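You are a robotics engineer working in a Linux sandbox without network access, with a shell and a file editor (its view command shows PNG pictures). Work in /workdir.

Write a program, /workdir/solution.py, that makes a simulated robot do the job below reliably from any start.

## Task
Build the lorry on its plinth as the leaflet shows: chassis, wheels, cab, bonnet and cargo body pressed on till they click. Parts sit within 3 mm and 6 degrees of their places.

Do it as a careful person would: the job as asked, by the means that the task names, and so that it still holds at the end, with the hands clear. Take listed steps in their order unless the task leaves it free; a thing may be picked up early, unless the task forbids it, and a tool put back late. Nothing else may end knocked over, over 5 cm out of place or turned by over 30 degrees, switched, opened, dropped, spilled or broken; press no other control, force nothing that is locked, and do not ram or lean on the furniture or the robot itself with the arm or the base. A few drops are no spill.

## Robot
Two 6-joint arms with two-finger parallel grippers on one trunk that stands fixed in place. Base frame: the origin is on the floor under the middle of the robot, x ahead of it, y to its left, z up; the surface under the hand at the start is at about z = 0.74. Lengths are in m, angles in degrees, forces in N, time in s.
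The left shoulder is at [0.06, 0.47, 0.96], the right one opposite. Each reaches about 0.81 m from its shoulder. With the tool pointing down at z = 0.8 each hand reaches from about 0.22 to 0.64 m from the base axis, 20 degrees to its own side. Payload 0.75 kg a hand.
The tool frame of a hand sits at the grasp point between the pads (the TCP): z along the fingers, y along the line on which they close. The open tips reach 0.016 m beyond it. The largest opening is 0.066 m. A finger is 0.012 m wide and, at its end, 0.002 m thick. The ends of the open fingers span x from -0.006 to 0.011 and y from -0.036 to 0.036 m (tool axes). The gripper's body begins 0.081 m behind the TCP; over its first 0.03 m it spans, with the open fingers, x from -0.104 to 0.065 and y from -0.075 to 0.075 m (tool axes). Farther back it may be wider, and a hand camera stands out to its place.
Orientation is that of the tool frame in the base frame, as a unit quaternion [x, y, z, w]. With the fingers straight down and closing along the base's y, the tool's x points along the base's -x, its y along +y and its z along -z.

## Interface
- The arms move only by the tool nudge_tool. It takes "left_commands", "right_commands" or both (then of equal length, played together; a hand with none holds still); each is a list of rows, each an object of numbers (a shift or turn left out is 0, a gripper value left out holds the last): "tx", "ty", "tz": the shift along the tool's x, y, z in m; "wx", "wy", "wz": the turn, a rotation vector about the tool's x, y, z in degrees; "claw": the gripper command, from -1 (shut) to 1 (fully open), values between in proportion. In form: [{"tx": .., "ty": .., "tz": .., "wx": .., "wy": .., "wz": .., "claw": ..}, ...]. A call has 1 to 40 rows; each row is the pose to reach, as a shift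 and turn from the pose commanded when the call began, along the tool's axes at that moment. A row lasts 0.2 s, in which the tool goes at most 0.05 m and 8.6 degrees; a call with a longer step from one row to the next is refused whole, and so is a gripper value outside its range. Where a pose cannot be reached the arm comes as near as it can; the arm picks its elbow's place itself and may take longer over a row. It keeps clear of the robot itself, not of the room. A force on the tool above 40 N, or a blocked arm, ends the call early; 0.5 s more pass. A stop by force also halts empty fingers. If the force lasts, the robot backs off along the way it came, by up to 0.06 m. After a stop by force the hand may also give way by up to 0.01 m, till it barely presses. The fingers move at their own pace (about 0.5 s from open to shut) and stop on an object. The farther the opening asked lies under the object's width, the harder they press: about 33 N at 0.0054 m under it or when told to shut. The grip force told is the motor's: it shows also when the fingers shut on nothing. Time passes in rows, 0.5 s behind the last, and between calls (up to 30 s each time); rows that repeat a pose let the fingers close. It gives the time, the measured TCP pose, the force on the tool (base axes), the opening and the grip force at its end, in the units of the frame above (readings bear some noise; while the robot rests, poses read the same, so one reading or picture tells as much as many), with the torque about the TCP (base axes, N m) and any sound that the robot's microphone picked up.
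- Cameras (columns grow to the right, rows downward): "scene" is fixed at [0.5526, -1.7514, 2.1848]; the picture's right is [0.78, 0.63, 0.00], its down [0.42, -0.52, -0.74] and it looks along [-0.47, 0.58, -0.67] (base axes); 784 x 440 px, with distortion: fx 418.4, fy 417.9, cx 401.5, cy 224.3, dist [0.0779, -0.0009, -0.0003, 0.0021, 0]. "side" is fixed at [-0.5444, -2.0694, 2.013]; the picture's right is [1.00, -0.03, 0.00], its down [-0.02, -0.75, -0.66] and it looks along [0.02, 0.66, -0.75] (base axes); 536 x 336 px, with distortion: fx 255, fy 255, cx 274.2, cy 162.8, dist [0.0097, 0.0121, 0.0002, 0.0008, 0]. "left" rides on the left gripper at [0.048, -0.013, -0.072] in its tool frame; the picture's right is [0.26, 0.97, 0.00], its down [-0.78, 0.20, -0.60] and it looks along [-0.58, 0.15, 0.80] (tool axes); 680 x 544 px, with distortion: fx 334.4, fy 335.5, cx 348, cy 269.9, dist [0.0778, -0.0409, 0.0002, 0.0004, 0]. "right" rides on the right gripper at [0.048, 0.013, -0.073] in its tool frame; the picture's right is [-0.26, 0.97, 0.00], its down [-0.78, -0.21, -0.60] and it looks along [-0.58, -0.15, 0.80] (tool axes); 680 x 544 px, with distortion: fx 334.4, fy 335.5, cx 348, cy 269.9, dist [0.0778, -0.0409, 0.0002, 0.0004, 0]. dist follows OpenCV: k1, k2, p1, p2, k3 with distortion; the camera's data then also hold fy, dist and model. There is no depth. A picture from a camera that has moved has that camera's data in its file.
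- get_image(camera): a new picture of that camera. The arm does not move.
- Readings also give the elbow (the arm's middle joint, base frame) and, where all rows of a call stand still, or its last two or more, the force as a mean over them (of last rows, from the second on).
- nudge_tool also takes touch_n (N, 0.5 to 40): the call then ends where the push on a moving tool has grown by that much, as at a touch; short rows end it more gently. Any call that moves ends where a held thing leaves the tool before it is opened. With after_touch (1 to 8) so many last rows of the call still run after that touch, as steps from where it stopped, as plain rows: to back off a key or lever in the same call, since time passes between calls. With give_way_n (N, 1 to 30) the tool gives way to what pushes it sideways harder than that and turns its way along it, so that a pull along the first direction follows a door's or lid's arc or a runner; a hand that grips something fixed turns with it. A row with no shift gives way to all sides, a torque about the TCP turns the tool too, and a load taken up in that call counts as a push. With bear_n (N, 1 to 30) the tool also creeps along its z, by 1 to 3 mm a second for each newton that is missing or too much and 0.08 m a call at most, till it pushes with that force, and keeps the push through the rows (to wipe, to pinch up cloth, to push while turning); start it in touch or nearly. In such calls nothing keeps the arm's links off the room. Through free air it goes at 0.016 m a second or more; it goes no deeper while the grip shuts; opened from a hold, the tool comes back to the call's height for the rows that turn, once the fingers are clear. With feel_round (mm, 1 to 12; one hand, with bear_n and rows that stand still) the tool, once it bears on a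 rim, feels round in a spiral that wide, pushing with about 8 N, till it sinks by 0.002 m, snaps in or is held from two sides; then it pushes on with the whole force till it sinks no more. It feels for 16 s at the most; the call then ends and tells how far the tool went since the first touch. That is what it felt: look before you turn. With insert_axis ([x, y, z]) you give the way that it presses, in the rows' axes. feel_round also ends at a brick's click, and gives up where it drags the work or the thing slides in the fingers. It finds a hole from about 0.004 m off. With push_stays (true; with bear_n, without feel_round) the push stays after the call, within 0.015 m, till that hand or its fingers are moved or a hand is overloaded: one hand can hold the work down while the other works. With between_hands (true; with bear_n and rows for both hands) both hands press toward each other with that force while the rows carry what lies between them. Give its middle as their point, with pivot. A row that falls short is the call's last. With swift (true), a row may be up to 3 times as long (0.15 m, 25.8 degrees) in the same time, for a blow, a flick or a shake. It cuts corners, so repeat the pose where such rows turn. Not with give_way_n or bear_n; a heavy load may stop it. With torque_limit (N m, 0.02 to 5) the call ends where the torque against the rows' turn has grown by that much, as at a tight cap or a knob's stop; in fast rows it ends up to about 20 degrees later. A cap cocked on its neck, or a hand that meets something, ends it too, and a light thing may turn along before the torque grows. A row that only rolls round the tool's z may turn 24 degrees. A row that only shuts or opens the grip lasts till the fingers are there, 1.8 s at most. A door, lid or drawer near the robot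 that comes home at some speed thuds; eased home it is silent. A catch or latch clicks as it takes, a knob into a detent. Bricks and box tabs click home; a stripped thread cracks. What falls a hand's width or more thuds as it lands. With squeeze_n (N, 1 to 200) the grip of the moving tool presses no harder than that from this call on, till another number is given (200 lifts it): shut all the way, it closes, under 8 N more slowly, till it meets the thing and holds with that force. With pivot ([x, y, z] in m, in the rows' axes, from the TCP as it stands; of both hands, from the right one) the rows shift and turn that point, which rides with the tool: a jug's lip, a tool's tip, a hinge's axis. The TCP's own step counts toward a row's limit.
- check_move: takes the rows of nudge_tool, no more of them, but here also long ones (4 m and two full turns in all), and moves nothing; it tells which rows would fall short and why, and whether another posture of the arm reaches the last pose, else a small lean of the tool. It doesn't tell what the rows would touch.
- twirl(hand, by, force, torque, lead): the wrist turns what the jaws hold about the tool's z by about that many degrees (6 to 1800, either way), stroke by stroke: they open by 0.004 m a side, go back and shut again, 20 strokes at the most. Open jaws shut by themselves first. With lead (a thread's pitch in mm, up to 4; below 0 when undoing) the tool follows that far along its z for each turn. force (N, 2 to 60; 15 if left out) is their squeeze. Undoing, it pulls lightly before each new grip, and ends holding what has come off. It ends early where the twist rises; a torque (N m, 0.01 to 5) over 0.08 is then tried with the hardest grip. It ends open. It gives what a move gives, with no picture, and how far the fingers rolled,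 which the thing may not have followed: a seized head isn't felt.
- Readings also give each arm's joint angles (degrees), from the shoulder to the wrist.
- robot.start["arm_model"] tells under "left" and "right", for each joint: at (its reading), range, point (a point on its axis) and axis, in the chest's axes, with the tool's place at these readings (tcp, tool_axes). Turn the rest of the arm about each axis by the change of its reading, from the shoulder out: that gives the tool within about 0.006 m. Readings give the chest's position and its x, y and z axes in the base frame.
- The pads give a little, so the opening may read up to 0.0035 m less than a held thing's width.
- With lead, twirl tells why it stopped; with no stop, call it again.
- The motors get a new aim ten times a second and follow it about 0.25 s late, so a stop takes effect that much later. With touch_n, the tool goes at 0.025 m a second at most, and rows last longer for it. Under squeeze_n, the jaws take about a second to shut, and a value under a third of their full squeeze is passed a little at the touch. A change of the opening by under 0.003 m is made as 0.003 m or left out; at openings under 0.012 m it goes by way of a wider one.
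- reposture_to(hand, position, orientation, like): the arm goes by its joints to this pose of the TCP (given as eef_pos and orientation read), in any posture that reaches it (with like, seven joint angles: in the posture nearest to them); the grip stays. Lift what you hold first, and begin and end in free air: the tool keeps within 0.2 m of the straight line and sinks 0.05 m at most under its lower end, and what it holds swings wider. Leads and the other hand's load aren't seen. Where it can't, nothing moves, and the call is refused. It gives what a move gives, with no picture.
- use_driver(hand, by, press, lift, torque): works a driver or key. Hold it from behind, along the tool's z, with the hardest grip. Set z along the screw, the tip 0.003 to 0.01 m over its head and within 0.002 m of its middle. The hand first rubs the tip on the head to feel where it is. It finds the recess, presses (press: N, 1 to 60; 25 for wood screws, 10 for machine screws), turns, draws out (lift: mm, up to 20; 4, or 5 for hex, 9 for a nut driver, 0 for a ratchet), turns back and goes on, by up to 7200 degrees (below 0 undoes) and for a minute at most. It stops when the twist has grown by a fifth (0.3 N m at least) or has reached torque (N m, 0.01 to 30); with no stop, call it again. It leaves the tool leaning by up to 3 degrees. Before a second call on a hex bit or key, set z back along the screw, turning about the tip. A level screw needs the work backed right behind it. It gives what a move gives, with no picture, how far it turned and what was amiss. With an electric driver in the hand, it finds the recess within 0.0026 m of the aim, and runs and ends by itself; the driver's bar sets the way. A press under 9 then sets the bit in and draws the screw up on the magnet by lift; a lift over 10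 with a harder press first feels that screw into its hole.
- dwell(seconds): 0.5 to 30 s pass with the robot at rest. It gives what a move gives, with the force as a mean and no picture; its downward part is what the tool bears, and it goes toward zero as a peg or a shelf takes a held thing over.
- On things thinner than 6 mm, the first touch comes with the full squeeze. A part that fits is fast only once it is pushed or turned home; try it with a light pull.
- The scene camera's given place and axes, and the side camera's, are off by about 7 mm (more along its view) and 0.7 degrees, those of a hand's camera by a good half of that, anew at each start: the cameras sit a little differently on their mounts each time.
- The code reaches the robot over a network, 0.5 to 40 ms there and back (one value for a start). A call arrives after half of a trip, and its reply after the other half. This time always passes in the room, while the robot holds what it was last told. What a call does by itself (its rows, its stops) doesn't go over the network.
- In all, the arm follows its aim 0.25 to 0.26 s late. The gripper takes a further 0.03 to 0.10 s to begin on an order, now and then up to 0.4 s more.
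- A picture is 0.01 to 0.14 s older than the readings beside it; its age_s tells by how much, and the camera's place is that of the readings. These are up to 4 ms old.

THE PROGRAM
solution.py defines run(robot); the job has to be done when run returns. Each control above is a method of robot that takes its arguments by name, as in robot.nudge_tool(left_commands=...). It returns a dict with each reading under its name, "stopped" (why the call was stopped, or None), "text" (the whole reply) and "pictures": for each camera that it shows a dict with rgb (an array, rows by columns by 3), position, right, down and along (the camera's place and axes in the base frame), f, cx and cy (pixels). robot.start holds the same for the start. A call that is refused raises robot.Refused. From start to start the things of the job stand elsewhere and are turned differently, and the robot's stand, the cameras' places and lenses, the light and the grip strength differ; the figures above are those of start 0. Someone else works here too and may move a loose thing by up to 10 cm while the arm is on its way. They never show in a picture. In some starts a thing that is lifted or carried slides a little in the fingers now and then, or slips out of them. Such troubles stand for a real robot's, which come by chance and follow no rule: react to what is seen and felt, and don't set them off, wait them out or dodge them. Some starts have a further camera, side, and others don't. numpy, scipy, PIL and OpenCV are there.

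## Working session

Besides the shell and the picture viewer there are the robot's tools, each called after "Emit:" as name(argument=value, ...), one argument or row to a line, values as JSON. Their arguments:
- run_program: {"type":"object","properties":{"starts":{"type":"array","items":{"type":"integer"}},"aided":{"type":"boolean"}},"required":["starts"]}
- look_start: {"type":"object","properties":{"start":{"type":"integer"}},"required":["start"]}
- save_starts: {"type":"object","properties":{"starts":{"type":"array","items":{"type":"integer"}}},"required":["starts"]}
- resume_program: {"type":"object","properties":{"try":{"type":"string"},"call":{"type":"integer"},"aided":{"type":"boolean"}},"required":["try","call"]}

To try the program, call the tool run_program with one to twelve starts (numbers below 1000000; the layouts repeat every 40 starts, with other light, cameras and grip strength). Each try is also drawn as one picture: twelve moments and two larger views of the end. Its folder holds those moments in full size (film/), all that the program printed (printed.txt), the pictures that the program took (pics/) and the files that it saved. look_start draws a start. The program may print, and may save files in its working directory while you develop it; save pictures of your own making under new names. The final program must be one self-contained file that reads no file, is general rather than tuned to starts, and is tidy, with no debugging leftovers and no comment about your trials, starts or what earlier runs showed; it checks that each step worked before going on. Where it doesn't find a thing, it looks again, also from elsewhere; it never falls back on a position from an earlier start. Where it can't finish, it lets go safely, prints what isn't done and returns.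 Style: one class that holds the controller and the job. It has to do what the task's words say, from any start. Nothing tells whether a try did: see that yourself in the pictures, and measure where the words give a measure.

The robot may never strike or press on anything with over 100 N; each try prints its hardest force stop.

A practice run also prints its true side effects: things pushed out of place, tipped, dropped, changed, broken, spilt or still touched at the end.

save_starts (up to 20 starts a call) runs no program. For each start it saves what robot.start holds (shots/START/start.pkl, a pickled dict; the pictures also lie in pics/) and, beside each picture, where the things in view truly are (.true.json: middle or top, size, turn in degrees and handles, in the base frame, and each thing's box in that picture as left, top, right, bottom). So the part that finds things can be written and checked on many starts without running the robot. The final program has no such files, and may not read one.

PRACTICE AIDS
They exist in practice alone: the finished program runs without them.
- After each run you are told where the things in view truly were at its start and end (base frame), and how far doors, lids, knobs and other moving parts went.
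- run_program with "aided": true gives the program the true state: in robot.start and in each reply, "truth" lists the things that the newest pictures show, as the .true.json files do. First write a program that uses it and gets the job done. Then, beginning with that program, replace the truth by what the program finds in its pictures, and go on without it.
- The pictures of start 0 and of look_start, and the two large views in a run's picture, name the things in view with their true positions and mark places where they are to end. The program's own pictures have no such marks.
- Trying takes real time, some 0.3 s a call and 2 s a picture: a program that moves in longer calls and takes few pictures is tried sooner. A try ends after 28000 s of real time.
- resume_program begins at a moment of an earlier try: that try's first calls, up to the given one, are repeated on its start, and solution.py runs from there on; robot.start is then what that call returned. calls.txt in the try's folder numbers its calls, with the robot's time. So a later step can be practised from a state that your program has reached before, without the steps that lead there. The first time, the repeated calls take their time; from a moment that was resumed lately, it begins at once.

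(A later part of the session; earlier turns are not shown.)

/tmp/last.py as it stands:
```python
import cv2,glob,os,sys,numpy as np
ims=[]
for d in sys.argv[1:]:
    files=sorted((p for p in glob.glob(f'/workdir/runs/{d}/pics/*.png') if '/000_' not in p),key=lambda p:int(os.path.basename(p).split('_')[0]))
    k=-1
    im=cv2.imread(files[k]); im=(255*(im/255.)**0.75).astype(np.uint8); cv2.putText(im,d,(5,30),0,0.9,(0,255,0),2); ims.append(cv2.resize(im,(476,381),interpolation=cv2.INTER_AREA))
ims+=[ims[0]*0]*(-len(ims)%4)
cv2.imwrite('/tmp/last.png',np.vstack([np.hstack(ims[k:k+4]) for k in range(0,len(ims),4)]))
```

Emit:
run_program(
  starts=[104,105,106,107,108,109,110,111],
)

```text
start 104: the program ran to its end; ended at 3288 s after 2517 calls; force stops 0; side effects: none; picture: runs/047_start104/film.png
truly, at the start (base frame, m): slate plinth middle [0.465, 0.045, 0.768], turned -90.0 degrees; lorry engine middle [0.338, 0.317, 0.765], turned -90.0 degrees; lorry radiator middle [0.518, 0.475, 0.77], turned 129.0 degrees; lorry seat middle [0.429, 0.52, 0.753], turned -105.0 degrees; lorry seat middle [0.315, 0.396, 0.77], turned 36.0 degrees; steering column middle [0.508, 0.323, 0.767], turned -90.0 degrees; lorry windscreen middle [0.6, -0.253, 0.767], turned -90.0 degrees; cab roof middle [0.578, -0.11, 0.756], turned 106.0 degrees; lorry fuel tank middle [0.61, 0.425, 0.763], turned 153.0 degrees; oil drum middle [0.471, -0.041, 0.761], turned -142.0 degrees; oil drum middle [0.501, -0.196, 0.769], turned 179.0 degrees; tailgate middle [0.558, -0.253, 0.761], turned -90.0 degrees; lorry chassis middle [0.458, 0.217, 0.764], turned -90.0 degrees; lorry cab middle [0.578, 0.335, 0.787], turned -90.0 degrees; lorry bonnet middle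 [0.427, 0.351, 0.773], turned -90.0 degrees; cargo body middle [0.372, -0.133, 0.772], turned -90.0 degrees
truly, at the end (base frame, m): slate plinth middle [0.467, 0.078, 0.768], turned -90.0 degrees; lorry radiator middle [0.335, 0.077, 0.82], turned 90.0 degrees; steering column middle [0.424, 0.056, 0.827], turned -131.0 degrees; lorry windscreen middle [0.41, 0.077, 0.851], turned -89.0 degrees; cab roof middle [0.436, 0.077, 0.878], turned -89.0 degrees; lorry fuel tank middle [0.478, 0.078, 0.813], turned 90.0 degrees; oil drum middle [0.517, 0.056, 0.835], turned 81.0 degrees; oil drum middle [0.517, 0.1, 0.835], turned -54.0 degrees; tailgate middle [0.606, 0.079, 0.827], turned -90.0 degrees; lorry chassis middle [0.465, 0.078, 0.79], turned -90.0 degrees; lorry cab middle [0.436, 0.077, 0.838], turned -89.0 degrees; lorry bonnet middle [0.37, 0.077, 0.817], turned -90.0 degrees; cargo body middle [0.552, 0.078, 0.822], turned -90.0 degrees; lorry wheel middle [0.367, 0.036, 0.781], turned -180.0 degrees; lorry wheel middle [0.552, 0.037, 0.781], turned 0.0 degrees; lorry wheel middle [0.572, 0.078, 0.823], turned -160.0 degrees
Setback: the seat has caught on something
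Setback: the seat has caught on something
The lorry is built.

start 105: the program ran to its end; ended at 2325 s after 1820 calls; force stops 0; side effects: none; picture: runs/047_start105/film.png
truly, at the start (base frame, m): slate plinth middle [0.45, 0.037, 0.768], turned -90.0 degrees; lorry engine middle [0.47, 0.509, 0.761], turned -85.0 degrees; lorry radiator middle [0.325, 0.523, 0.746], turned -4.0 degrees; lorry seat middle [0.404, 0.506, 0.766], turned -68.0 degrees; lorry seat middle [0.324, 0.413, 0.77], turned 6.0 degrees; steering column middle [0.511, 0.291, 0.767], turned 1.0 degrees; lorry windscreen middle [0.6, -0.253, 0.767], turned -90.0 degrees; cab roof middle [0.578, -0.131, 0.756], turned -90.0 degrees; lorry fuel tank middle [0.594, 0.44, 0.763], turned -23.0 degrees; oil drum middle [0.462, -0.118, 0.769], turned 1.0 degrees; oil drum middle [0.503, -0.247, 0.769], turned 120.0 degrees; tailgate middle [0.558, -0.253, 0.761], turned -90.0 degrees; lorry chassis middle [0.458, 0.217, 0.764], turned -90.0 degrees; lorry cab middle [0.578, 0.335, 0.787], turned -90.0 degrees; lorry bonnet middle [0.427, 0.351, 0.773], turned -90.0 degrees; cargo body middle [0.329, -0.135, 0.772], turned 95.0 degrees
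truly, at the end (base frame, m): slate plinth middle [0.443, 0.08, 0.768], turned -90.0 degrees; lorry radiator middle [0.311, 0.08, 0.82], turned -90.0 degrees; lorry seat middle [0.424, 0.101, 0.829], turned -90.0 degrees; lorry windscreen middle [0.386, 0.08, 0.851], turned -90.0 degrees; cab roof middle [0.412, 0.08, 0.878], turned -90.0 degrees; lorry fuel tank middle [0.454, 0.081, 0.813], turned 90.0 degrees; oil drum middle [0.493, 0.059, 0.835], turned 121.0 degrees; oil drum middle [0.493, 0.103, 0.835], turned -116.0 degrees; tailgate middle [0.582, 0.081, 0.827], turned -90.0 degrees; lorry chassis middle [0.441, 0.08, 0.79], turned -90.0 degrees; lorry cab middle [0.412, 0.08, 0.838], turned -90.0 degrees; lorry bonnet middle [0.346, 0.08, 0.817], turned -90.0 degrees; cargo body middle [0.528, 0.081, 0.822], turned -90.0 degrees; lorry wheel middle [0.343, 0.121, 0.781], turned 0.0 degrees; lorry wheel middle [0.528, 0.122, 0.781], turned -180.0 degrees; lorry wheel middle [0.344, 0.039, 0.781], turned -180.0 degrees
Setback: no way to push the plinth
Setback: no way to push the plinth
The lorry is built.

start 106: the program ran to its end; ended at 2587 s after 1959 calls; force stops 0; side effects: none; picture: runs/047_start106/film.png
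truly, at the start (base frame, m): slate plinth middle [0.457, 0.051, 0.768], turned -94.0 degrees; lorry engine middle [0.338, 0.317, 0.765], turned -90.0 degrees; lorry radiator middle [0.338, 0.366, 0.77], turned -177.0 degrees; lorry seat middle [0.377, 0.504, 0.762], turned -174.0 degrees; lorry seat middle [0.496, 0.472, 0.77], turned 129.0 degrees; steering column middle [0.298, 0.511, 0.749], turned 18.0 degrees; lorry windscreen middle [0.6, -0.253, 0.767], turned -90.0 degrees; cab roof middle [0.578, -0.131, 0.756], turned -90.0 degrees; lorry fuel tank middle [0.594, 0.426, 0.763], turned 88.0 degrees; oil drum middle [0.506, -0.123, 0.769], turned -23.0 degrees; oil drum middle [0.281, -0.392, 0.761], turned 2.0 degrees; tailgate middle [0.558, -0.253, 0.761], turned -90.0 degrees; lorry chassis middle [0.458, 0.217, 0.764], turned -90.0 degrees; lorry cab middle [0.578, 0.335, 0.787], turned -90.0 degrees; lorry bonnet middle [0.427, 0.351, 0.773], turned -90.0 degrees; cargo body middle [0.372, -0.133, 0.772], turned -90.0 degrees
truly, at the end (base frame, m): slate plinth middle [0.458, 0.067, 0.768], turned -94.0 degrees; lorry radiator middle [0.326, 0.075, 0.82], turned 86.0 degrees; lorry seat middle [0.44, 0.089, 0.829], turned -93.0 degrees; lorry windscreen middle [0.401, 0.07, 0.851], turned -93.0 degrees; cab roof middle [0.427, 0.069, 0.878], turned -94.0 degrees; lorry fuel tank middle [0.469, 0.066, 0.813], turned -94.0 degrees; oil drum middle [0.509, 0.086, 0.835], turned 55.0 degrees; oil drum middle [0.506, 0.042, 0.835], turned -92.0 degrees; tailgate middle [0.597, 0.057, 0.827], turned -94.0 degrees; lorry chassis middle [0.456, 0.067, 0.79], turned -94.0 degrees; lorry cab middle [0.427, 0.069, 0.838], turned -93.0 degrees; lorry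 bonnet middle [0.361, 0.073, 0.817], turned -94.0 degrees; cargo body middle [0.543, 0.061, 0.822], turned -94.0 degrees; lorry wheel middle [0.361, 0.114, 0.781], turned -4.0 degrees; lorry wheel middle [0.545, 0.102, 0.781], turned 176.0 degrees; lorry wheel middle [0.356, 0.032, 0.781], turned 175.0 degrees
Setback: the drum has caught on something
The lorry is built.

start 107: the program ran to its end; ended at 2390 s after 1831 calls; force stops 0; side effects: none; picture: runs/047_start107/film.png
truly, at the start (base frame, m): slate plinth middle [0.453, 0.029, 0.768], turned -88.0 degrees; lorry engine middle [0.338, 0.317, 0.765], turned -90.0 degrees; lorry radiator middle [0.332, 0.387, 0.77], turned -90.0 degrees; lorry seat middle [0.498, 0.483, 0.77], turned 70.0 degrees; lorry seat middle [0.525, 0.416, 0.77], turned 173.0 degrees; steering column middle [0.396, 0.511, 0.749], turned -161.0 degrees; lorry windscreen middle [0.6, -0.253, 0.767], turned -90.0 degrees; cab roof middle [0.57, -0.119, 0.756], turned 176.0 degrees; lorry fuel tank middle [0.582, 0.443, 0.763], turned -90.0 degrees; oil drum middle [0.473, -0.09, 0.769], turned 28.0 degrees; oil drum middle [0.322, -0.243, 0.769], turned 40.0 degrees; tailgate middle [0.558, -0.253, 0.761], turned -90.0 degrees; lorry chassis middle [0.458, 0.217, 0.764], turned -90.0 degrees; lorry cab middle [0.58, 0.326, 0.778], turned 72.0 degrees; lorry bonnet middle [0.427, 0.351, 0.773], turned -90.0 degrees; cargo body middle [0.372, -0.133, 0.772], turned -90.0 degrees
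truly, at the end (base frame, m): slate plinth middle [0.45, 0.065, 0.768], turned -87.0 degrees; lorry radiator middle [0.318, 0.06, 0.82], turned 93.0 degrees; lorry seat middle [0.43, 0.085, 0.829], turned -87.0 degrees; lorry windscreen middle [0.393, 0.063, 0.851], turned -87.0 degrees; cab roof middle [0.419, 0.064, 0.878], turned -87.0 degrees; lorry fuel tank middle [0.461, 0.066, 0.813], turned 92.0 degrees; oil drum middle [0.499, 0.089, 0.835], turned -63.0 degrees; oil drum middle [0.501, 0.046, 0.835], turned -11.0 degrees; tailgate middle [0.589, 0.071, 0.827], turned -88.0 degrees; lorry chassis middle [0.448, 0.065, 0.79], turned -88.0 degrees; lorry cab middle [0.419, 0.064, 0.838], turned -87.0 degrees; lorry bonnet middle [0.353, 0.061, 0.817], turned -87.0 degrees; cargo body middle [0.535, 0.069, 0.822], turned -88.0 degrees; lorry wheel middle [0.348, 0.102, 0.781], turned 3.0 degrees; lorry wheel middle [0.533, 0.11, 0.781], turned -178.0 degrees; lorry wheel middle [0.352, 0.02, 0.781], turned -178.0 degrees
The lorry is built.

start 108: the program ran to its end; ended at 2366 s after 1815 calls; force stops 0; side effects: none; picture: runs/047_start108/film.png
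truly, at the start (base frame, m): slate plinth middle [0.37, 0.053, 0.768], turned -91.0 degrees; lorry engine middle [0.231, 0.327, 0.765], turned -168.0 degrees; lorry radiator middle [0.324, 0.295, 0.77], turned 169.0 degrees; lorry seat middle [0.293, 0.491, 0.77], turned 179.0 degrees; lorry seat middle [0.421, 0.504, 0.767], turned -52.0 degrees; steering column middle [0.352, 0.498, 0.759], turned -168.0 degrees; lorry windscreen middle [0.499, -0.252, 0.767], turned -91.0 degrees; cab roof middle [0.468, -0.121, 0.756], turned -102.0 degrees; lorry fuel tank middle [0.482, 0.443, 0.763], turned -90.0 degrees; oil drum middle [0.369, -0.072, 0.769], turned -15.0 degrees; oil drum middle [0.453, -0.363, 0.769], turned -135.0 degrees; tailgate middle [0.457, -0.251, 0.761], turned -91.0 degrees; lorry chassis middle [0.358, 0.217, 0.764], turned -90.0 degrees; lorry cab middle [0.478, 0.335, 0.787], turned -90.0 degrees; lorry bonnet middle [0.326, 0.389, 0.773], turned -5.0 degrees; cargo body middle [0.272, -0.129, 0.772], turned -91.0 degrees
truly, at the end (base frame, m): slate plinth middle [0.375, 0.077, 0.768], turned -90.0 degrees; lorry radiator middle [0.244, 0.077, 0.82], turned 90.0 degrees; lorry windscreen middle [0.319, 0.077, 0.851], turned -90.0 degrees; cab roof middle [0.344, 0.077, 0.878], turned -90.0 degrees; lorry fuel tank middle [0.386, 0.077, 0.813], turned 90.0 degrees; oil drum middle [0.426, 0.098, 0.835], turned 0.0 degrees; oil drum middle [0.426, 0.055, 0.835], turned 43.0 degrees; tailgate middle [0.515, 0.077, 0.827], turned -90.0 degrees; lorry chassis middle [0.373, 0.077, 0.79], turned -90.0 degrees; lorry cab middle [0.344, 0.077, 0.838], turned -90.0 degrees; lorry bonnet middle [0.279, 0.077, 0.817], turned -90.0 degrees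; cargo body middle [0.46, 0.077, 0.822], turned -90.0 degrees; lorry wheel middle [0.46, 0.118, 0.781], turned 180.0 degrees; lorry wheel middle [0.275, 0.036, 0.781], turned 0.0 degrees; lorry wheel middle [0.46, 0.036, 0.781], turned 0.0 degrees; lorry wheel middle [0.48, 0.077, 0.823], turned -15.0 degrees
Setback: the cargo is not where it was
The lorry is built.

start 109: the program ran to its end; ended at 2828 s after 2049 calls; force stops 0; side effects: none; picture: runs/047_start109/film.png
truly, at the start (base frame, m): slate plinth middle [0.507, 0.042, 0.768], turned -89.0 degrees; lorry engine middle [0.401, 0.306, 0.765], turned -76.0 degrees; lorry radiator middle [0.376, 0.361, 0.77], turned -87.0 degrees; lorry seat middle [0.58, 0.462, 0.77], turned -111.0 degrees; lorry seat middle [0.551, 0.377, 0.77], turned -87.0 degrees; steering column middle [0.514, 0.498, 0.759], turned 145.0 degrees; lorry windscreen middle [0.65, -0.253, 0.767], turned -90.0 degrees; cab roof middle [0.625, -0.15, 0.756], turned -166.0 degrees; lorry fuel tank middle [0.655, 0.413, 0.763], turned -125.0 degrees; oil drum middle [0.557, -0.074, 0.769], turned -108.0 degrees; oil drum middle [0.7, -0.379, 0.754], turned -102.0 degrees; tailgate middle [0.608, -0.253, 0.761], turned -90.0 degrees; lorry chassis middle [0.509, 0.197, 0.764], turned -87.0 degrees; lorry cab middle [0.624, 0.32, 0.787], turned -87.0 degrees; lorry bonnet middle [0.473, 0.329, 0.773], turned -87.0 degrees; cargo body middle [0.369, -0.133, 0.772], turned 93.0 degrees
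truly, at the end (base frame, m): slate plinth middle [0.508, 0.046, 0.768], turned -89.0 degrees; lorry engine middle [0.412, 0.044, 0.815], turned -89.0 degrees; lorry radiator middle [0.376, 0.044, 0.82], turned 91.0 degrees; lorry seat middle [0.488, 0.066, 0.829], turned -89.0 degrees; lorry seat middle [0.489, 0.025, 0.829], turned -88.0 degrees; steering column middle [0.466, 0.024, 0.827], turned -127.0 degrees; lorry windscreen middle [0.452, 0.045, 0.851], turned -88.0 degrees; cab roof middle [0.477, 0.045, 0.878], turned -89.0 degrees; lorry fuel tank middle [0.519, 0.046, 0.813], turned 91.0 degrees; oil drum middle [0.558, 0.069, 0.835], turned -90.0 degrees; oil drum middle [0.558, 0.025, 0.835], turned 18.0 degrees; tailgate middle [0.647, 0.048, 0.827], turned -89.0 degrees; lorry chassis middle [0.506, 0.046, 0.79], turned -89.0 degrees; lorry cab middle [0.477, 0.045, 0.838], turned -89.0 degrees; lorry bonnet middle [0.411, 0.044, 0.817], turned -89.0 degrees; cargo body middle [0.593, 0.048, 0.822], turned -89.0 degrees
Setback: stopped in row 6 (right hand): the held thing left the tool; the commanded pose is now the measured one
The lorry is built.

start 110: the program ran to its end; ended at 2630 s after 1929 calls; force stops 0; side effects: none; picture: runs/047_start110/film.png
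truly, at the start (base frame, m): slate plinth middle [0.451, 0.053, 0.768], turned -93.0 degrees; lorry engine middle [0.322, 0.3, 0.765], turned -146.0 degrees; lorry radiator middle [0.337, 0.372, 0.77], turned -34.0 degrees; lorry seat middle [0.409, 0.523, 0.752], turned -38.0 degrees; lorry seat middle [0.514, 0.382, 0.77], turned 76.0 degrees; steering column middle [0.502, 0.303, 0.767], turned 26.0 degrees; lorry windscreen middle [0.589, -0.264, 0.767], turned -93.0 degrees; cab roof middle [0.575, -0.097, 0.756], turned -21.0 degrees; lorry fuel tank middle [0.582, 0.443, 0.763], turned -90.0 degrees; oil drum middle [0.485, -0.089, 0.769], turned -14.0 degrees; oil drum middle [0.353, -0.228, 0.769], turned -22.0 degrees; tailgate middle [0.547, -0.262, 0.761], turned -93.0 degrees; lorry chassis middle [0.458, 0.217, 0.764], turned -90.0 degrees; lorry cab middle [0.578, 0.335, 0.787], turned -90.0 degrees; lorry bonnet middle [0.427, 0.351, 0.773], turned -90.0 degrees; cargo body middle [0.367, -0.132, 0.772], turned -93.0 degrees
truly, at the end (base frame, m): slate plinth middle [0.451, 0.075, 0.768], turned -92.0 degrees; lorry radiator middle [0.32, 0.079, 0.82], turned -92.0 degrees; lorry seat middle [0.433, 0.096, 0.829], turned -92.0 degrees; lorry windscreen middle [0.394, 0.077, 0.851], turned -92.0 degrees; cab roof middle [0.42, 0.076, 0.878], turned -92.0 degrees; lorry fuel tank middle [0.462, 0.075, 0.813], turned 88.0 degrees; oil drum middle [0.502, 0.095, 0.835], turned -104.0 degrees; oil drum middle [0.5, 0.052, 0.835], turned 143.0 degrees; tailgate middle [0.59, 0.071, 0.827], turned -92.0 degrees; lorry chassis middle [0.449, 0.075, 0.79], turned -92.0 degrees; lorry cab middle [0.42, 0.076, 0.838], turned -92.0 degrees; lorry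 bonnet middle [0.354, 0.078, 0.817], turned -92.0 degrees; cargo body middle [0.536, 0.073, 0.822], turned -92.0 degrees; lorry wheel middle [0.353, 0.119, 0.781], turned -2.0 degrees; lorry wheel middle [0.538, 0.114, 0.781], turned 178.0 degrees; lorry wheel middle [0.35, 0.037, 0.781], turned 178.0 degrees
Setback: the cab is not where it was
The lorry is built.

start 111: the program ran to its end; ended at 2576 s after 1919 calls; force stops 0; side effects: none; picture: runs/047_start111/film.png
truly, at the start (base frame, m): slate plinth middle [0.408, 0.083, 0.768], turned -91.0 degrees; lorry engine middle [0.288, 0.367, 0.765], turned -90.0 degrees; lorry radiator middle [0.468, 0.494, 0.77], turned 2.0 degrees; lorry seat middle [0.438, 0.581, 0.753], turned -71.0 degrees; lorry seat middle [0.458, 0.445, 0.77], turned -90.0 degrees; steering column middle [0.312, 0.562, 0.749], turned -34.0 degrees; lorry windscreen middle [0.55, -0.203, 0.767], turned -90.0 degrees; cab roof middle [0.528, -0.081, 0.756], turned -90.0 degrees; lorry fuel tank middle [0.532, 0.493, 0.763], turned -90.0 degrees; oil drum middle [0.427, -0.031, 0.769], turned 169.0 degrees; oil drum middle [0.496, -0.303, 0.769], turned -46.0 degrees; tailgate middle [0.508, -0.203, 0.761], turned -90.0 degrees; lorry chassis middle [0.428, 0.262, 0.764], turned 92.0 degrees; lorry cab middle [0.528, 0.385, 0.787], turned -90.0 degrees; lorry bonnet middle [0.377, 0.401, 0.773], turned -90.0 degrees; cargo body middle [0.322, -0.083, 0.772], turned -90.0 degrees
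truly, at the end (base frame, m): slate plinth middle [0.379, 0.086, 0.768], turned -91.0 degrees; lorry radiator middle [0.247, 0.087, 0.82], turned -91.0 degrees; lorry windscreen middle [0.322, 0.087, 0.851], turned -90.0 degrees; cab roof middle [0.347, 0.086, 0.878], turned -91.0 degrees; oil drum middle [0.429, 0.107, 0.835], turned 166.0 degrees; oil drum middle [0.429, 0.064, 0.835], turned 110.0 degrees; tailgate middle [0.518, 0.085, 0.827], turned -91.0 degrees; lorry cab middle [0.348, 0.086, 0.838], turned -90.0 degrees; lorry bonnet middle [0.282, 0.087, 0.817], turned -91.0 degrees; cargo body middle [0.464, 0.085, 0.822], turned -91.0 degrees; lorry wheel middle [0.464, 0.126, 0.781], turned 179.0 degrees; lorry wheel middle [0.463, 0.044, 0.781], turned -1.0 degrees; lorry wheel middle [0.484, 0.085, 0.823], turned 31.0 degrees; chassis parts board middle [0.41, 0.375, 0.753], turned -90.0 degrees; hut roof middle [0.518, -0.645, 0.772], turned -90.0 degrees; body parts board middle [0.409, -0.185, 0.753], turned -90.0 degrees
Setback: stopped in row 7 (left hand): the held thing left the tool; the commanded pose is now the measured one
Setback: the cab is not where it was
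The lorry is built.
```

```bash
cd /workdir && cmp solution.py dev/bak/final_047.py && cat > /tmp/cabs.py <<'EOF'
import cv2,glob,os,sys,json,numpy as np
# for each try: the last two pictures that show much of the seats' colour
rows=[]
for d in sys.argv[1:]:
    files=sorted((p for p in glob.glob(f'/workdir/runs/{d}/pics/*.png') if '/000_' not in p),key=lambda p:int(os.path.basename(p).split('_')[0]))
    got=[]
    for p in files[::-1][40:]:
        im=cv2.imread(p); s=np.log(cv2.GaussianBlur(im,(0,0),1.5).astype(np.float32)+8); a=s[...,2]-s[...,1]
        m=cv2.erode(((a>0.31)&(a<0.7)&(s[...,1]-s[...,0]<0.85*a+0.05)).astype(np.uint8),np.ones((5,5),np.uint8))
        if m.sum()>1000:
            y,x=np.nonzero(m); cx,cy=int(np.clip(np.median(x),130,550)),int(np.clip(np.median(y),130,414))
            c=cv2.resize(im[cy-130:cy+130,cx-130:cx+130],(310,310),interpolation=cv2.INTER_CUBIC); c=(255*(c/255.)**0.65).astype(np.uint8)
            cv2.putText(c,d[9:]+' '+os.path.basename(p)[:-4],(5,20),0,0.6,(0,255,0),2); got.append(c)
        if len(got)==3: break
    rows+=(got+[np.zeros((310,310,3),np.uint8)]*3)[:3][::-1]
rows+=[rows[0]*0]*(-len(rows)%6)
cv2.imwrite('/tmp/cabs.png',np.vstack([np.hstack(rows[k:k+6]) for k in range(0,len(rows),6)]))
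EOF
python3 /tmp/cabs.py 047_start10{4,5,6,7,8,9} 047_start11{0,1}; python3 /tmp/last.py 047_start10{4,5,6,7,8,9} 047_start11{0,1}
```

```text
(no output)
```

View /tmp/cabs.png

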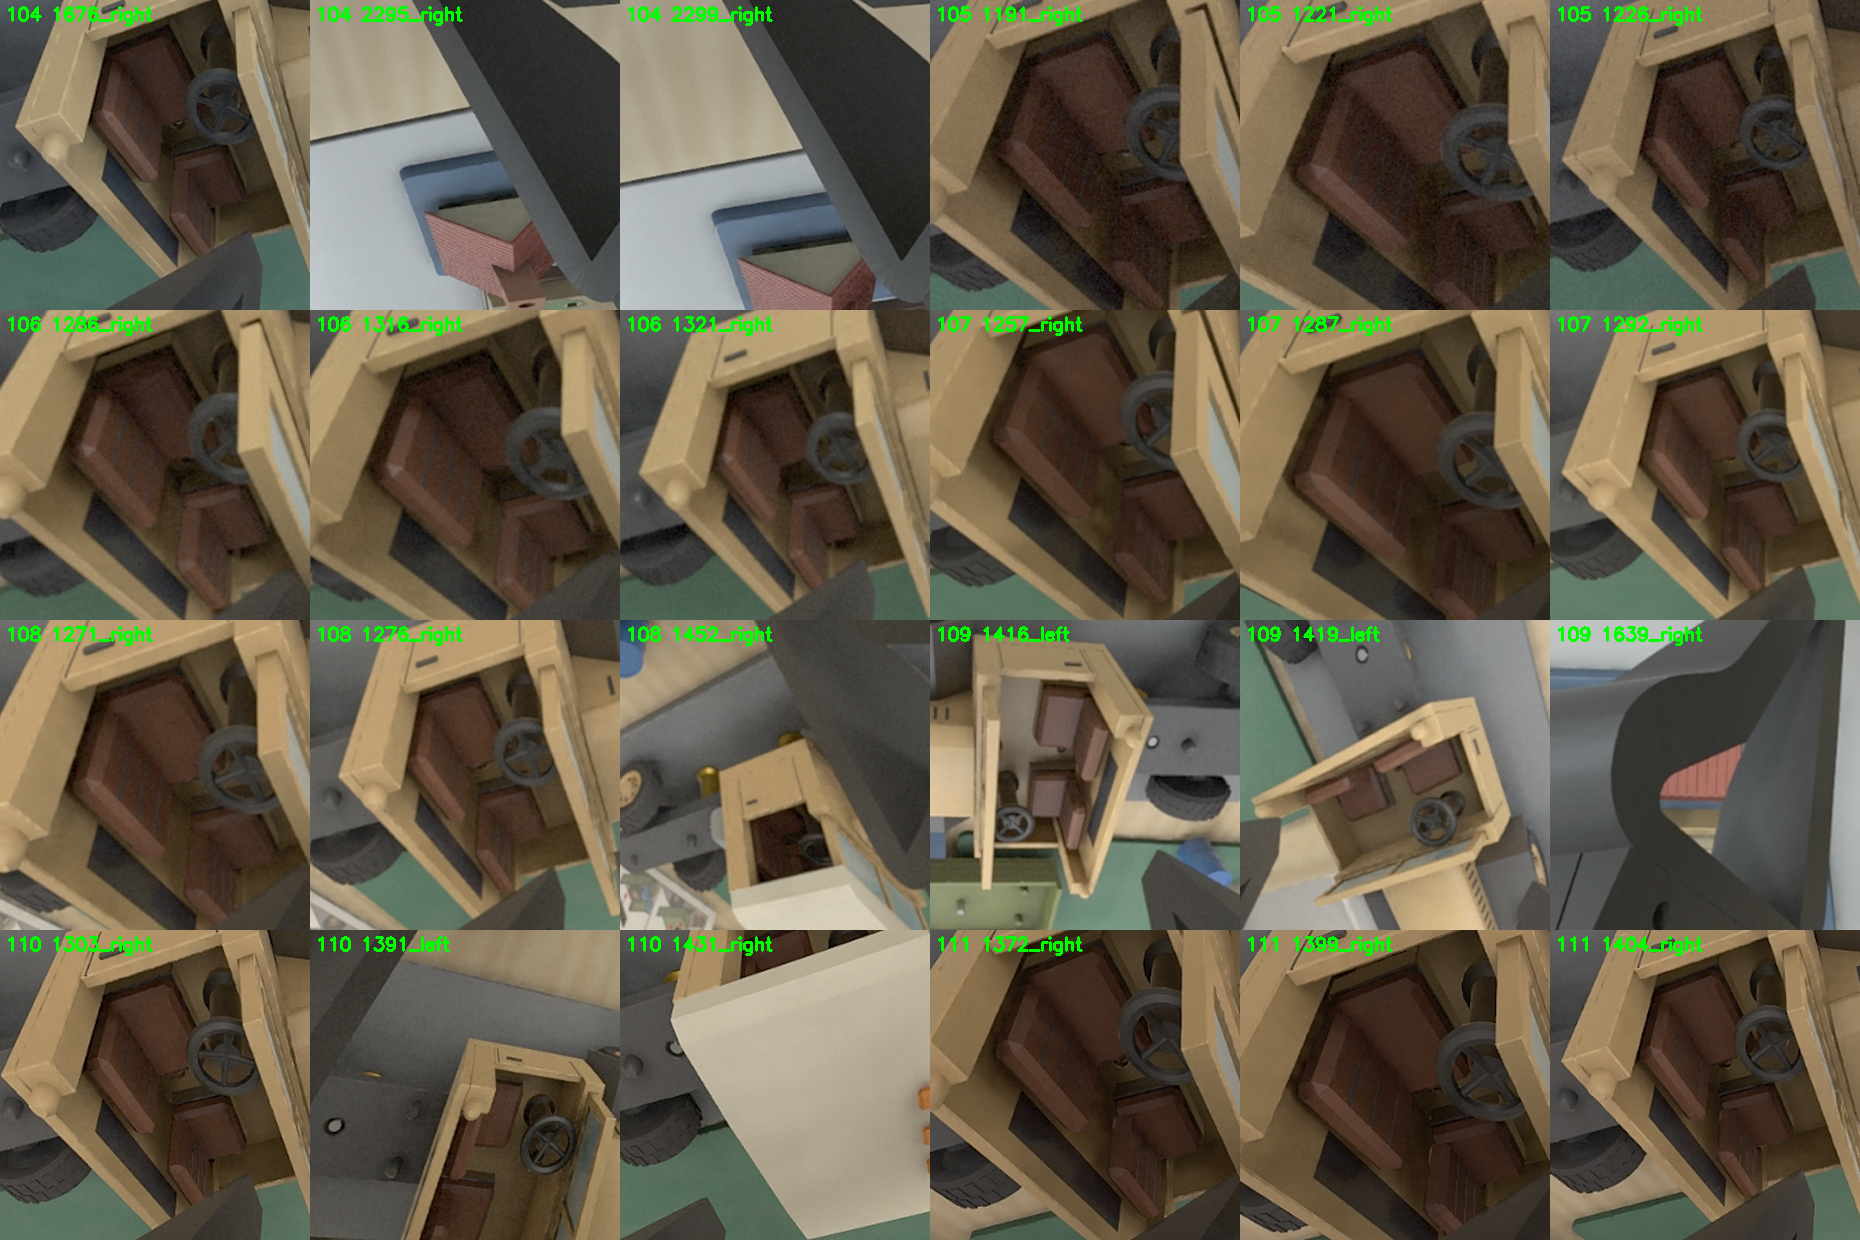

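View /tmp/last.png

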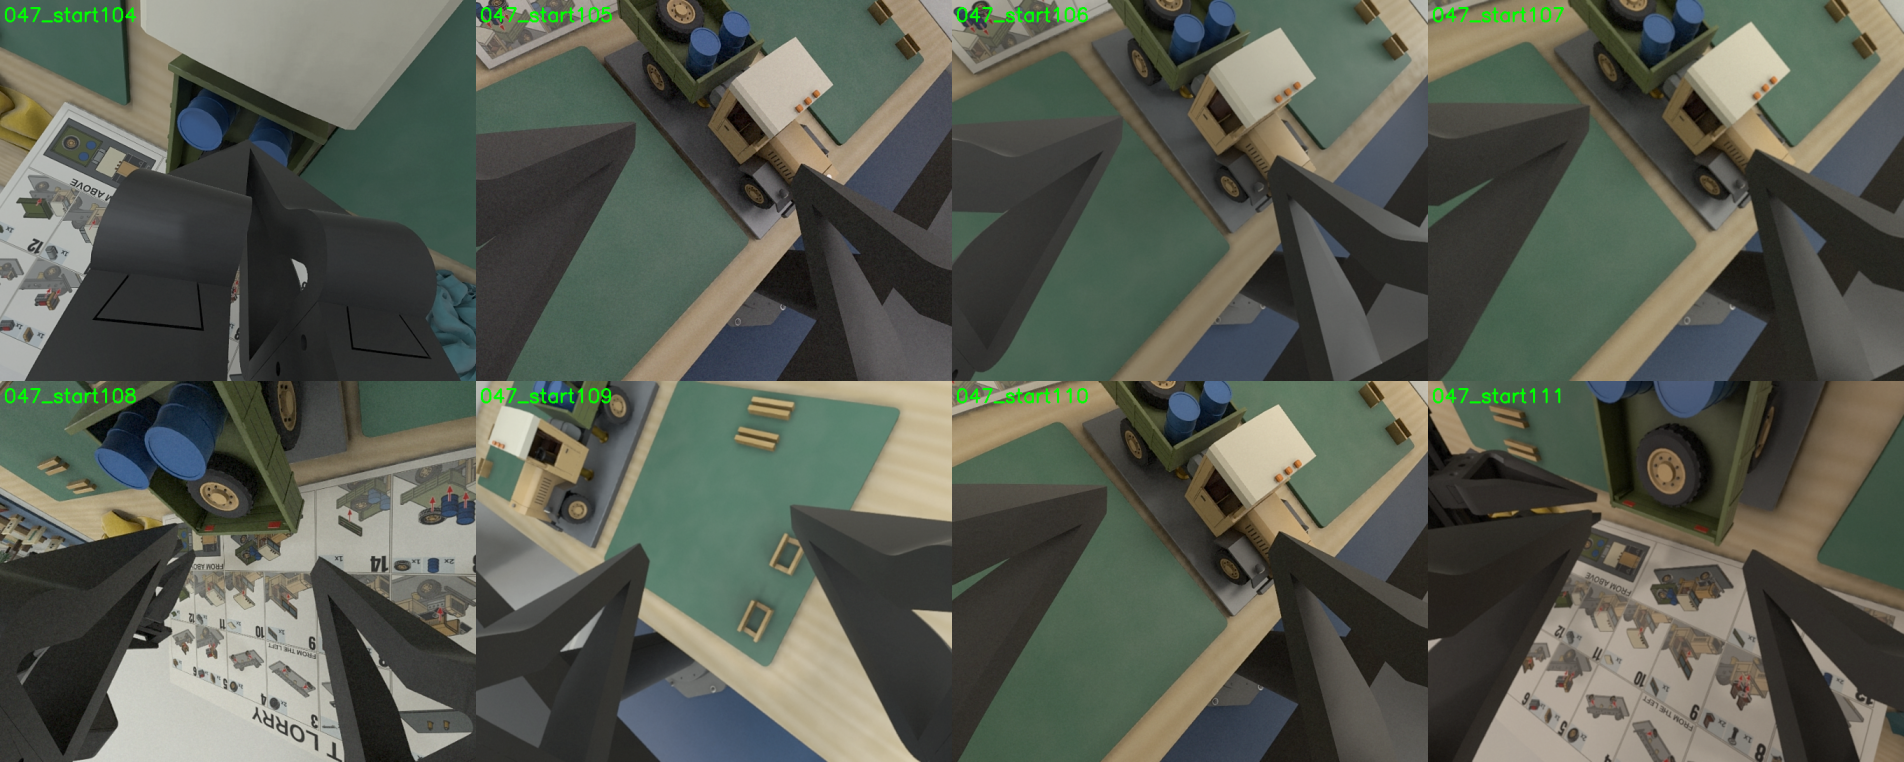

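```bash
cd /workdir; cmp solution.py dev/bak/final_047.py && echo same; wc -l solution.py; ls; ls tries 2>/dev/null | tail -10; cat /tmp/cabs.py /tmp/last.py
```

```text
same
2583 solution.py
__pycache__
dev
pics
runs
shots
solution.py
src
start0
import cv2,glob,os,sys,json,numpy as np
# for each try: the last two pictures that show much of the seats' colour
rows=[]
for d in sys.argv[1:]:
    files=sorted((p for p in glob.glob(f'/workdir/runs/{d}/pics/*.png') if '/000_' not in p),key=lambda p:int(os.path.basename(p).split('_')[0]))
    got=[]
    for p in files[::-1][40:]:
        im=cv2.imread(p); s=np.log(cv2.GaussianBlur(im,(0,0),1.5).astype(np.float32)+8); a=s[...,2]-s[...,1]
        m=cv2.erode(((a>0.31)&(a<0.7)&(s[...,1]-s[...,0]<0.85*a+0.05)).astype(np.uint8),np.ones((5,5),np.uint8))
        if m.sum()>1000:
            y,x=np.nonzero(m); cx,cy=int(np.clip(np.median(x),130,550)),int(np.clip(np.median(y),130,414))
            c=cv2.resize(im[cy-130:cy+130,cx-130:cx+130],(310,310),interpolation=cv2.INTER_CUBIC); c=(255*(c/255.)**0.65).astype(np.uint8)
            cv2.putText(c,d[9:]+' '+os.path.basename(p)[:-4],(5,20),0,0.6,(0,255,0),2); got.append(c)
        if len(got)==3: break
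    rows+=(got+[np.zeros((310,310,3),np.uint8)]*3)[:3][::-1]
rows+=[rows[0]*0]*(-len(rows)%6)
cv2.imwrite('/tmp/cabs.png',np.vstack([np.hstack(rows[k:k+6]) for k in range(0,len(rows),6)]))
import cv2,glob,os,sys,numpy as np
ims=[]
for d in sys.argv[1:]:
    files=sorted((p for p in glob.glob(f'/workdir/runs/{d}/pics/*.png') if '/000_' not in p),key=lambda p:int(os.path.basename(p).split('_')[0]))
    k=-1
    im=cv2.imread(files[k]); im=(255*(im/255.)**0.75).astype(np.uint8); cv2.putText(im,d,(5,30),0,0.9,(0,255,0),2); ims.append(cv2.resize(im,(476,381),interpolation=cv2.INTER_AREA))
ims+=[ims[0]*0]*(-len(ims)%4)
cv2.imwrite('/tmp/last.png',np.vstack([np.hstack(ims[k:k+4]) for k in range(0,len(ims),4)]))
```

Emit:
run_program(
  starts=[112,113,114,115],
  aided=false,
)

```text
start 112: the program ran to its end; ended at 2195 s after 1757 calls; force stops 0; side effects: none; picture: runs/048_start112/film.png
truly, at the start (base frame, m): slate plinth middle [0.478, 0.065, 0.768], turned -89.0 degrees; lorry engine middle [0.329, 0.355, 0.765], turned 115.0 degrees; lorry radiator middle [0.542, 0.445, 0.77], turned -101.0 degrees; lorry seat middle [0.489, 0.509, 0.765], turned 120.0 degrees; lorry seat middle [0.515, 0.36, 0.77], turned 38.0 degrees; steering column middle [0.517, 0.306, 0.767], turned -54.0 degrees; lorry windscreen middle [0.579, -0.253, 0.767], turned -87.0 degrees; cab roof middle [0.551, -0.132, 0.756], turned -87.0 degrees; lorry fuel tank middle [0.582, 0.443, 0.763], turned -90.0 degrees; oil drum middle [0.462, -0.116, 0.769], turned -87.0 degrees; oil drum middle [0.484, -0.379, 0.769], turned 15.0 degrees; tailgate middle [0.537, -0.255, 0.761], turned -87.0 degrees; lorry chassis middle [0.458, 0.217, 0.764], turned -90.0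 degrees; lorry cab middle [0.578, 0.335, 0.787], turned -90.0 degrees; lorry bonnet middle [0.427, 0.351, 0.773], turned -90.0 degrees; cargo body middle [0.352, -0.13, 0.772], turned -26.0 degrees
truly, at the end (base frame, m): slate plinth middle [0.473, 0.082, 0.768], turned -90.0 degrees; lorry radiator middle [0.341, 0.081, 0.82], turned -90.0 degrees; lorry seat middle [0.453, 0.102, 0.829], turned -90.0 degrees; lorry windscreen middle [0.416, 0.082, 0.851], turned -90.0 degrees; cab roof middle [0.442, 0.082, 0.878], turned -90.0 degrees; lorry fuel tank middle [0.484, 0.082, 0.813], turned 90.0 degrees; oil drum middle [0.523, 0.104, 0.835], turned -165.0 degrees; oil drum middle [0.523, 0.06, 0.835], turned -170.0 degrees; tailgate middle [0.612, 0.082, 0.827], turned -90.0 degrees; lorry chassis middle [0.471, 0.082, 0.79], turned -90.0 degrees; lorry cab middle [0.442, 0.082, 0.838], turned -90.0 degrees; lorry bonnet middle [0.376, 0.081, 0.817], turned -89.0 degrees; cargo body middle [0.558, 0.082, 0.822], turned -90.0 degrees; lorry wheel middle [0.373, 0.122, 0.781], turned 0.0 degrees; lorry wheel middle [0.558, 0.123, 0.781], turned -180.0 degrees; lorry wheel middle [0.373, 0.04, 0.781], turned 0.0 degrees
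The lorry is built.

start 113: the program ran to its end; ended at 2381 s after 1826 calls; force stops 0; side effects: lorry radiator on the floor; picture: runs/048_start113/film.png
truly, at the start (base frame, m): slate plinth middle [0.47, 0.043, 0.768], turned -88.0 degrees; lorry engine middle [0.338, 0.317, 0.765], turned -90.0 degrees; lorry radiator middle [0.454, 0.524, 0.746], turned -42.0 degrees; lorry seat middle [0.508, 0.457, 0.77], turned -90.0 degrees; lorry seat middle [0.509, 0.408, 0.77], turned 176.0 degrees; steering column middle [0.49, 0.303, 0.767], turned -157.0 degrees; lorry windscreen middle [0.579, -0.278, 0.767], turned -95.0 degrees; cab roof middle [0.563, -0.139, 0.756], turned -83.0 degrees; lorry fuel tank middle [0.582, 0.443, 0.763], turned -90.0 degrees; oil drum middle [0.472, -0.104, 0.769], turned 151.0 degrees; oil drum middle [0.499, -0.401, 0.769], turned 92.0 degrees; tailgate middle [0.538, -0.275, 0.761], turned -95.0 degrees; lorry chassis middle [0.458, 0.217, 0.764], turned -90.0 degrees; lorry cab middle [0.578, 0.335, 0.787], turned -90.0 degrees; lorry bonnet middle [0.427, 0.351, 0.773], turned -90.0 degrees; cargo body middle [0.325, -0.121, 0.772], turned -11.0 degrees
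truly, at the end (base frame, m): slate plinth middle [0.472, 0.077, 0.768], turned -88.0 degrees; cab roof middle [0.441, 0.075, 0.878], turned -88.0 degrees; lorry fuel tank middle [0.483, 0.077, 0.813], turned 92.0 degrees; oil drum middle [0.521, 0.1, 0.835], turned 82.0 degrees; oil drum middle [0.523, 0.056, 0.835], turned 87.0 degrees; lorry chassis middle [0.47, 0.076, 0.79], turned -88.0 degrees; lorry cab middle [0.441, 0.075, 0.838], turned -88.0 degrees; lorry bonnet middle [0.375, 0.073, 0.817], turned -88.0 degrees; cargo body middle [0.557, 0.08, 0.822], turned -88.0 degrees; lorry wheel middle [0.374, 0.032, 0.781], turned -178.0 degrees; lorry wheel middle [0.559, 0.039, 0.781], turned 2.0 degrees; lorry wheel middle [0.577, 0.081, 0.823], turned -132.0 degrees; chassis parts board middle [0.46, 0.325, 0.753], turned -90.0 degrees; body parts board middle [0.442, -0.249, 0.753], turned -95.0 degrees; hut roof middle [0.568, -0.695, 0.772], turned -90.0 degrees
The lorry is built.

start 114: the program ran to its end; ended at 2635 s after 1979 calls; force stops 0; side effects: none; picture: runs/048_start114/film.png
truly, at the start (base frame, m): slate plinth middle [0.47, 0.05, 0.768], turned -91.0 degrees; lorry engine middle [0.319, 0.316, 0.765], turned -57.0 degrees; lorry radiator middle [0.32, 0.371, 0.77], turned -135.0 degrees; lorry seat middle [0.366, 0.508, 0.765], turned 96.0 degrees; lorry seat middle [0.509, 0.479, 0.77], turned 76.0 degrees; steering column middle [0.515, 0.291, 0.767], turned -127.0 degrees; lorry windscreen middle [0.586, -0.248, 0.767], turned -88.0 degrees; cab roof middle [0.56, -0.105, 0.756], turned 45.0 degrees; lorry fuel tank middle [0.582, 0.443, 0.763], turned -90.0 degrees; oil drum middle [0.472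, -0.109, 0.769], turned -88.0 degrees; oil drum middle [0.412, -0.445, 0.754], turned -5.0 degrees; tailgate middle [0.544, -0.249, 0.761], turned -88.0 degrees; lorry chassis middle [0.458, 0.217, 0.764], turned -90.0 degrees; lorry cab middle [0.578, 0.335, 0.787], turned -90.0 degrees; lorry bonnet middle [0.415, 0.34, 0.773], turned 99.0 degrees; cargo body middle [0.326, -0.136, 0.772], turned -166.0 degrees
truly, at the end (base frame, m): slate plinth middle [0.473, 0.073, 0.768], turned -92.0 degrees; lorry engine middle [0.377, 0.075, 0.815], turned -91.0 degrees; lorry radiator middle [0.341, 0.076, 0.82], turned 89.0 degrees; cab roof middle [0.441, 0.074, 0.878], turned -91.0 degrees; lorry fuel tank middle [0.484, 0.073, 0.813], turned 89.0 degrees; oil drum middle [0.523, 0.094, 0.835], turned -171.0 degrees; oil drum middle [0.522, 0.05, 0.835], turned 145.0 degrees; tailgate middle [0.612, 0.07, 0.827], turned -91.0 degrees; lorry chassis middle [0.471, 0.073, 0.79], turned -91.0 degrees; lorry cab middle [0.442, 0.074, 0.838], turned -91.0 degrees; lorry bonnet middle [0.376, 0.075, 0.817], turned -91.0 degrees; cargo body middle [0.558, 0.071, 0.822], turned -91.0 degrees; lorry wheel middle [0.374, 0.117, 0.781], turned -1.0 degrees; lorry wheel middle [0.559, 0.112, 0.781], turned 179.0 degrees; lorry wheel middle [0.372, 0.034, 0.781], turned 178.0 degrees; lorry wheel middle [0.557, 0.03, 0.781], turned -1.0 degrees
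Setback: the cab is not where it was
The lorry is built.

start 115: the program ran to its end; ended at 2818 s after 2047 calls; force stops 0; side effects: none; picture: runs/048_start115/film.png
truly, at the start (base frame, m): slate plinth middle [0.476, 0.028, 0.768], turned -91.0 degrees; lorry engine middle [0.323, 0.324, 0.765], turned 15.0 degrees; lorry radiator middle [0.342, 0.408, 0.77], turned -46.0 degrees; lorry seat middle [0.507, 0.393, 0.77], turned -146.0 degrees; lorry seat middle [0.541, 0.531, 0.753], turned -131.0 degrees; steering column middle [0.435, 0.513, 0.749], turned -27.0 degrees; lorry windscreen middle [0.582, -0.261, 0.767], turned -91.0 degrees; cab roof middle [0.562, -0.139, 0.756], turned -91.0 degrees; lorry fuel tank middle [0.582, 0.443, 0.763], turned -90.0 degrees; oil drum middle [0.496, -0.104, 0.769], turned 33.0 degrees; oil drum middle [0.478, -0.278, 0.769], turned -115.0 degrees; tailgate middle [0.54, -0.26, 0.761], turned -91.0 degrees; lorry chassis middle [0.458, 0.217, 0.764], turned -90.0 degrees; lorry cab middle [0.578, 0.335, 0.787], turned -90.0 degrees; lorry bonnet middle [0.415, 0.346, 0.773], turned 88.0 degrees; cargo body middle [0.319, -0.131, 0.772], turned 177.0 degrees
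truly, at the end (base frame, m): slate plinth middle [0.474, 0.074, 0.768], turned -91.0 degrees; lorry radiator middle [0.342, 0.077, 0.82], turned -91.0 degrees; lorry seat middle [0.455, 0.095, 0.829], turned -91.0 degrees; lorry windscreen middle [0.417, 0.075, 0.851], turned -91.0 degrees; cab roof middle [0.443, 0.075, 0.878], turned -91.0 degrees; lorry fuel tank middle [0.485, 0.074, 0.813], turned 89.0 degrees; oil drum middle [0.524, 0.096, 0.835], turned -34.0 degrees; oil drum middle [0.523, 0.051, 0.835], turned 35.0 degrees; tailgate middle [0.613, 0.072, 0.827], turned -91.0 degrees; lorry chassis middle [0.472, 0.074, 0.79], turned -91.0 degrees; lorry cab middle [0.443, 0.075, 0.838], turned -91.0 degrees; lorry bonnet middle [0.377, 0.076, 0.817], turned -91.0 degrees; cargo body middle [0.559, 0.073, 0.822], turned -91.0 degrees; lorry wheel middle [0.375, 0.117, 0.781], turned -1.0 degrees; lorry wheel middle [0.56, 0.114, 0.781], turned 179.0 degrees; lorry wheel middle [0.373, 0.035, 0.781], turned 177.0 degrees
Setback: the chassis is not where it was
Setback: the fingers missed the steering
Setback: the fingers cannot get at the drum
Setback: no way to push the plinth
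Setback: no way to push the plinth
The lorry is built.
```

```bash
cd /workdir; cat runs/048_start113/printed.txt; ls runs/048_start113; ls runs/048_start113/pics | grep png | wc -l; ls src dev; grep -n "radiator" solution.py
```

```text
The lorry is built.
calls.txt
film
film.png
pics
printed.txt
solution.py
338
dev:
an1.py
an10.py
an2.py
an3.py
an4.py
an5.py
an6.py
an7.py
an8.py
an9.py
ba.py
bak
band.py
base0.py
build.py
cache
cam.py
chk_find.py
chk_plan.py
descent.py
dims.py
drumfit.py
drumfit2.py
drumfit3.py
drumfit4.py
dry.py
e10.py
e8.py
e9.py
ed.py
edge2.py
edge_stats.py
eng.py
f16.py
fake.py
final.py
fitcal.py
fric.py
grip0.py
grip1.py
harness.py
heights.py
jt.py
kin.py
lg.sh
m0.py
masks5.pkl
mk.sh
models.py
mount.py
mount2.py
ov.py
params.json
plot.py
pushtest.py
py
q10.py
q11.py
q12.py
q13.py
q14.py
q15.py
q16.py
q9.py
replay.py
rerun.py
resid.py
seatgap.py
sep.py
servo.py
sheet.py
show.py
sm.sh
snap.py
state5.pkl
stiff.py
t_exp.py
t_id.py
t_job.py
t_noise.py
t_servo.py
t_settle.py
t_survey.py
testA.py
tone_stats.py
truth.py
up.py
zoom.py
zoomraw.py
zs.py

src:
a_geo.py
b_parts.py
c_see.py
d_arm.py
e_state.py
f_find.py
g_move.py
h_plan.py
i_job.py
260:    kit['radiator'] = [
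314:REVERSIBLE = ('radiator', 'windscreen', 'tank', 'tailgate')
326:         ('radiator', (-132, 0, 57.8), 0, 8), ('engine', (-95.9, 0, 57.8), 0, 8), ('cab', (-30.7, 0, 57.8), 0, 8),
346:    radiator=[((0, 0, 30), X, 12.2, 0), ((0, 0, 28), Y, 44, 0.3), ((0, 0, 12), X, 12.2, 1), ((0, 0, 12), Y, 44, 1.3)],
```

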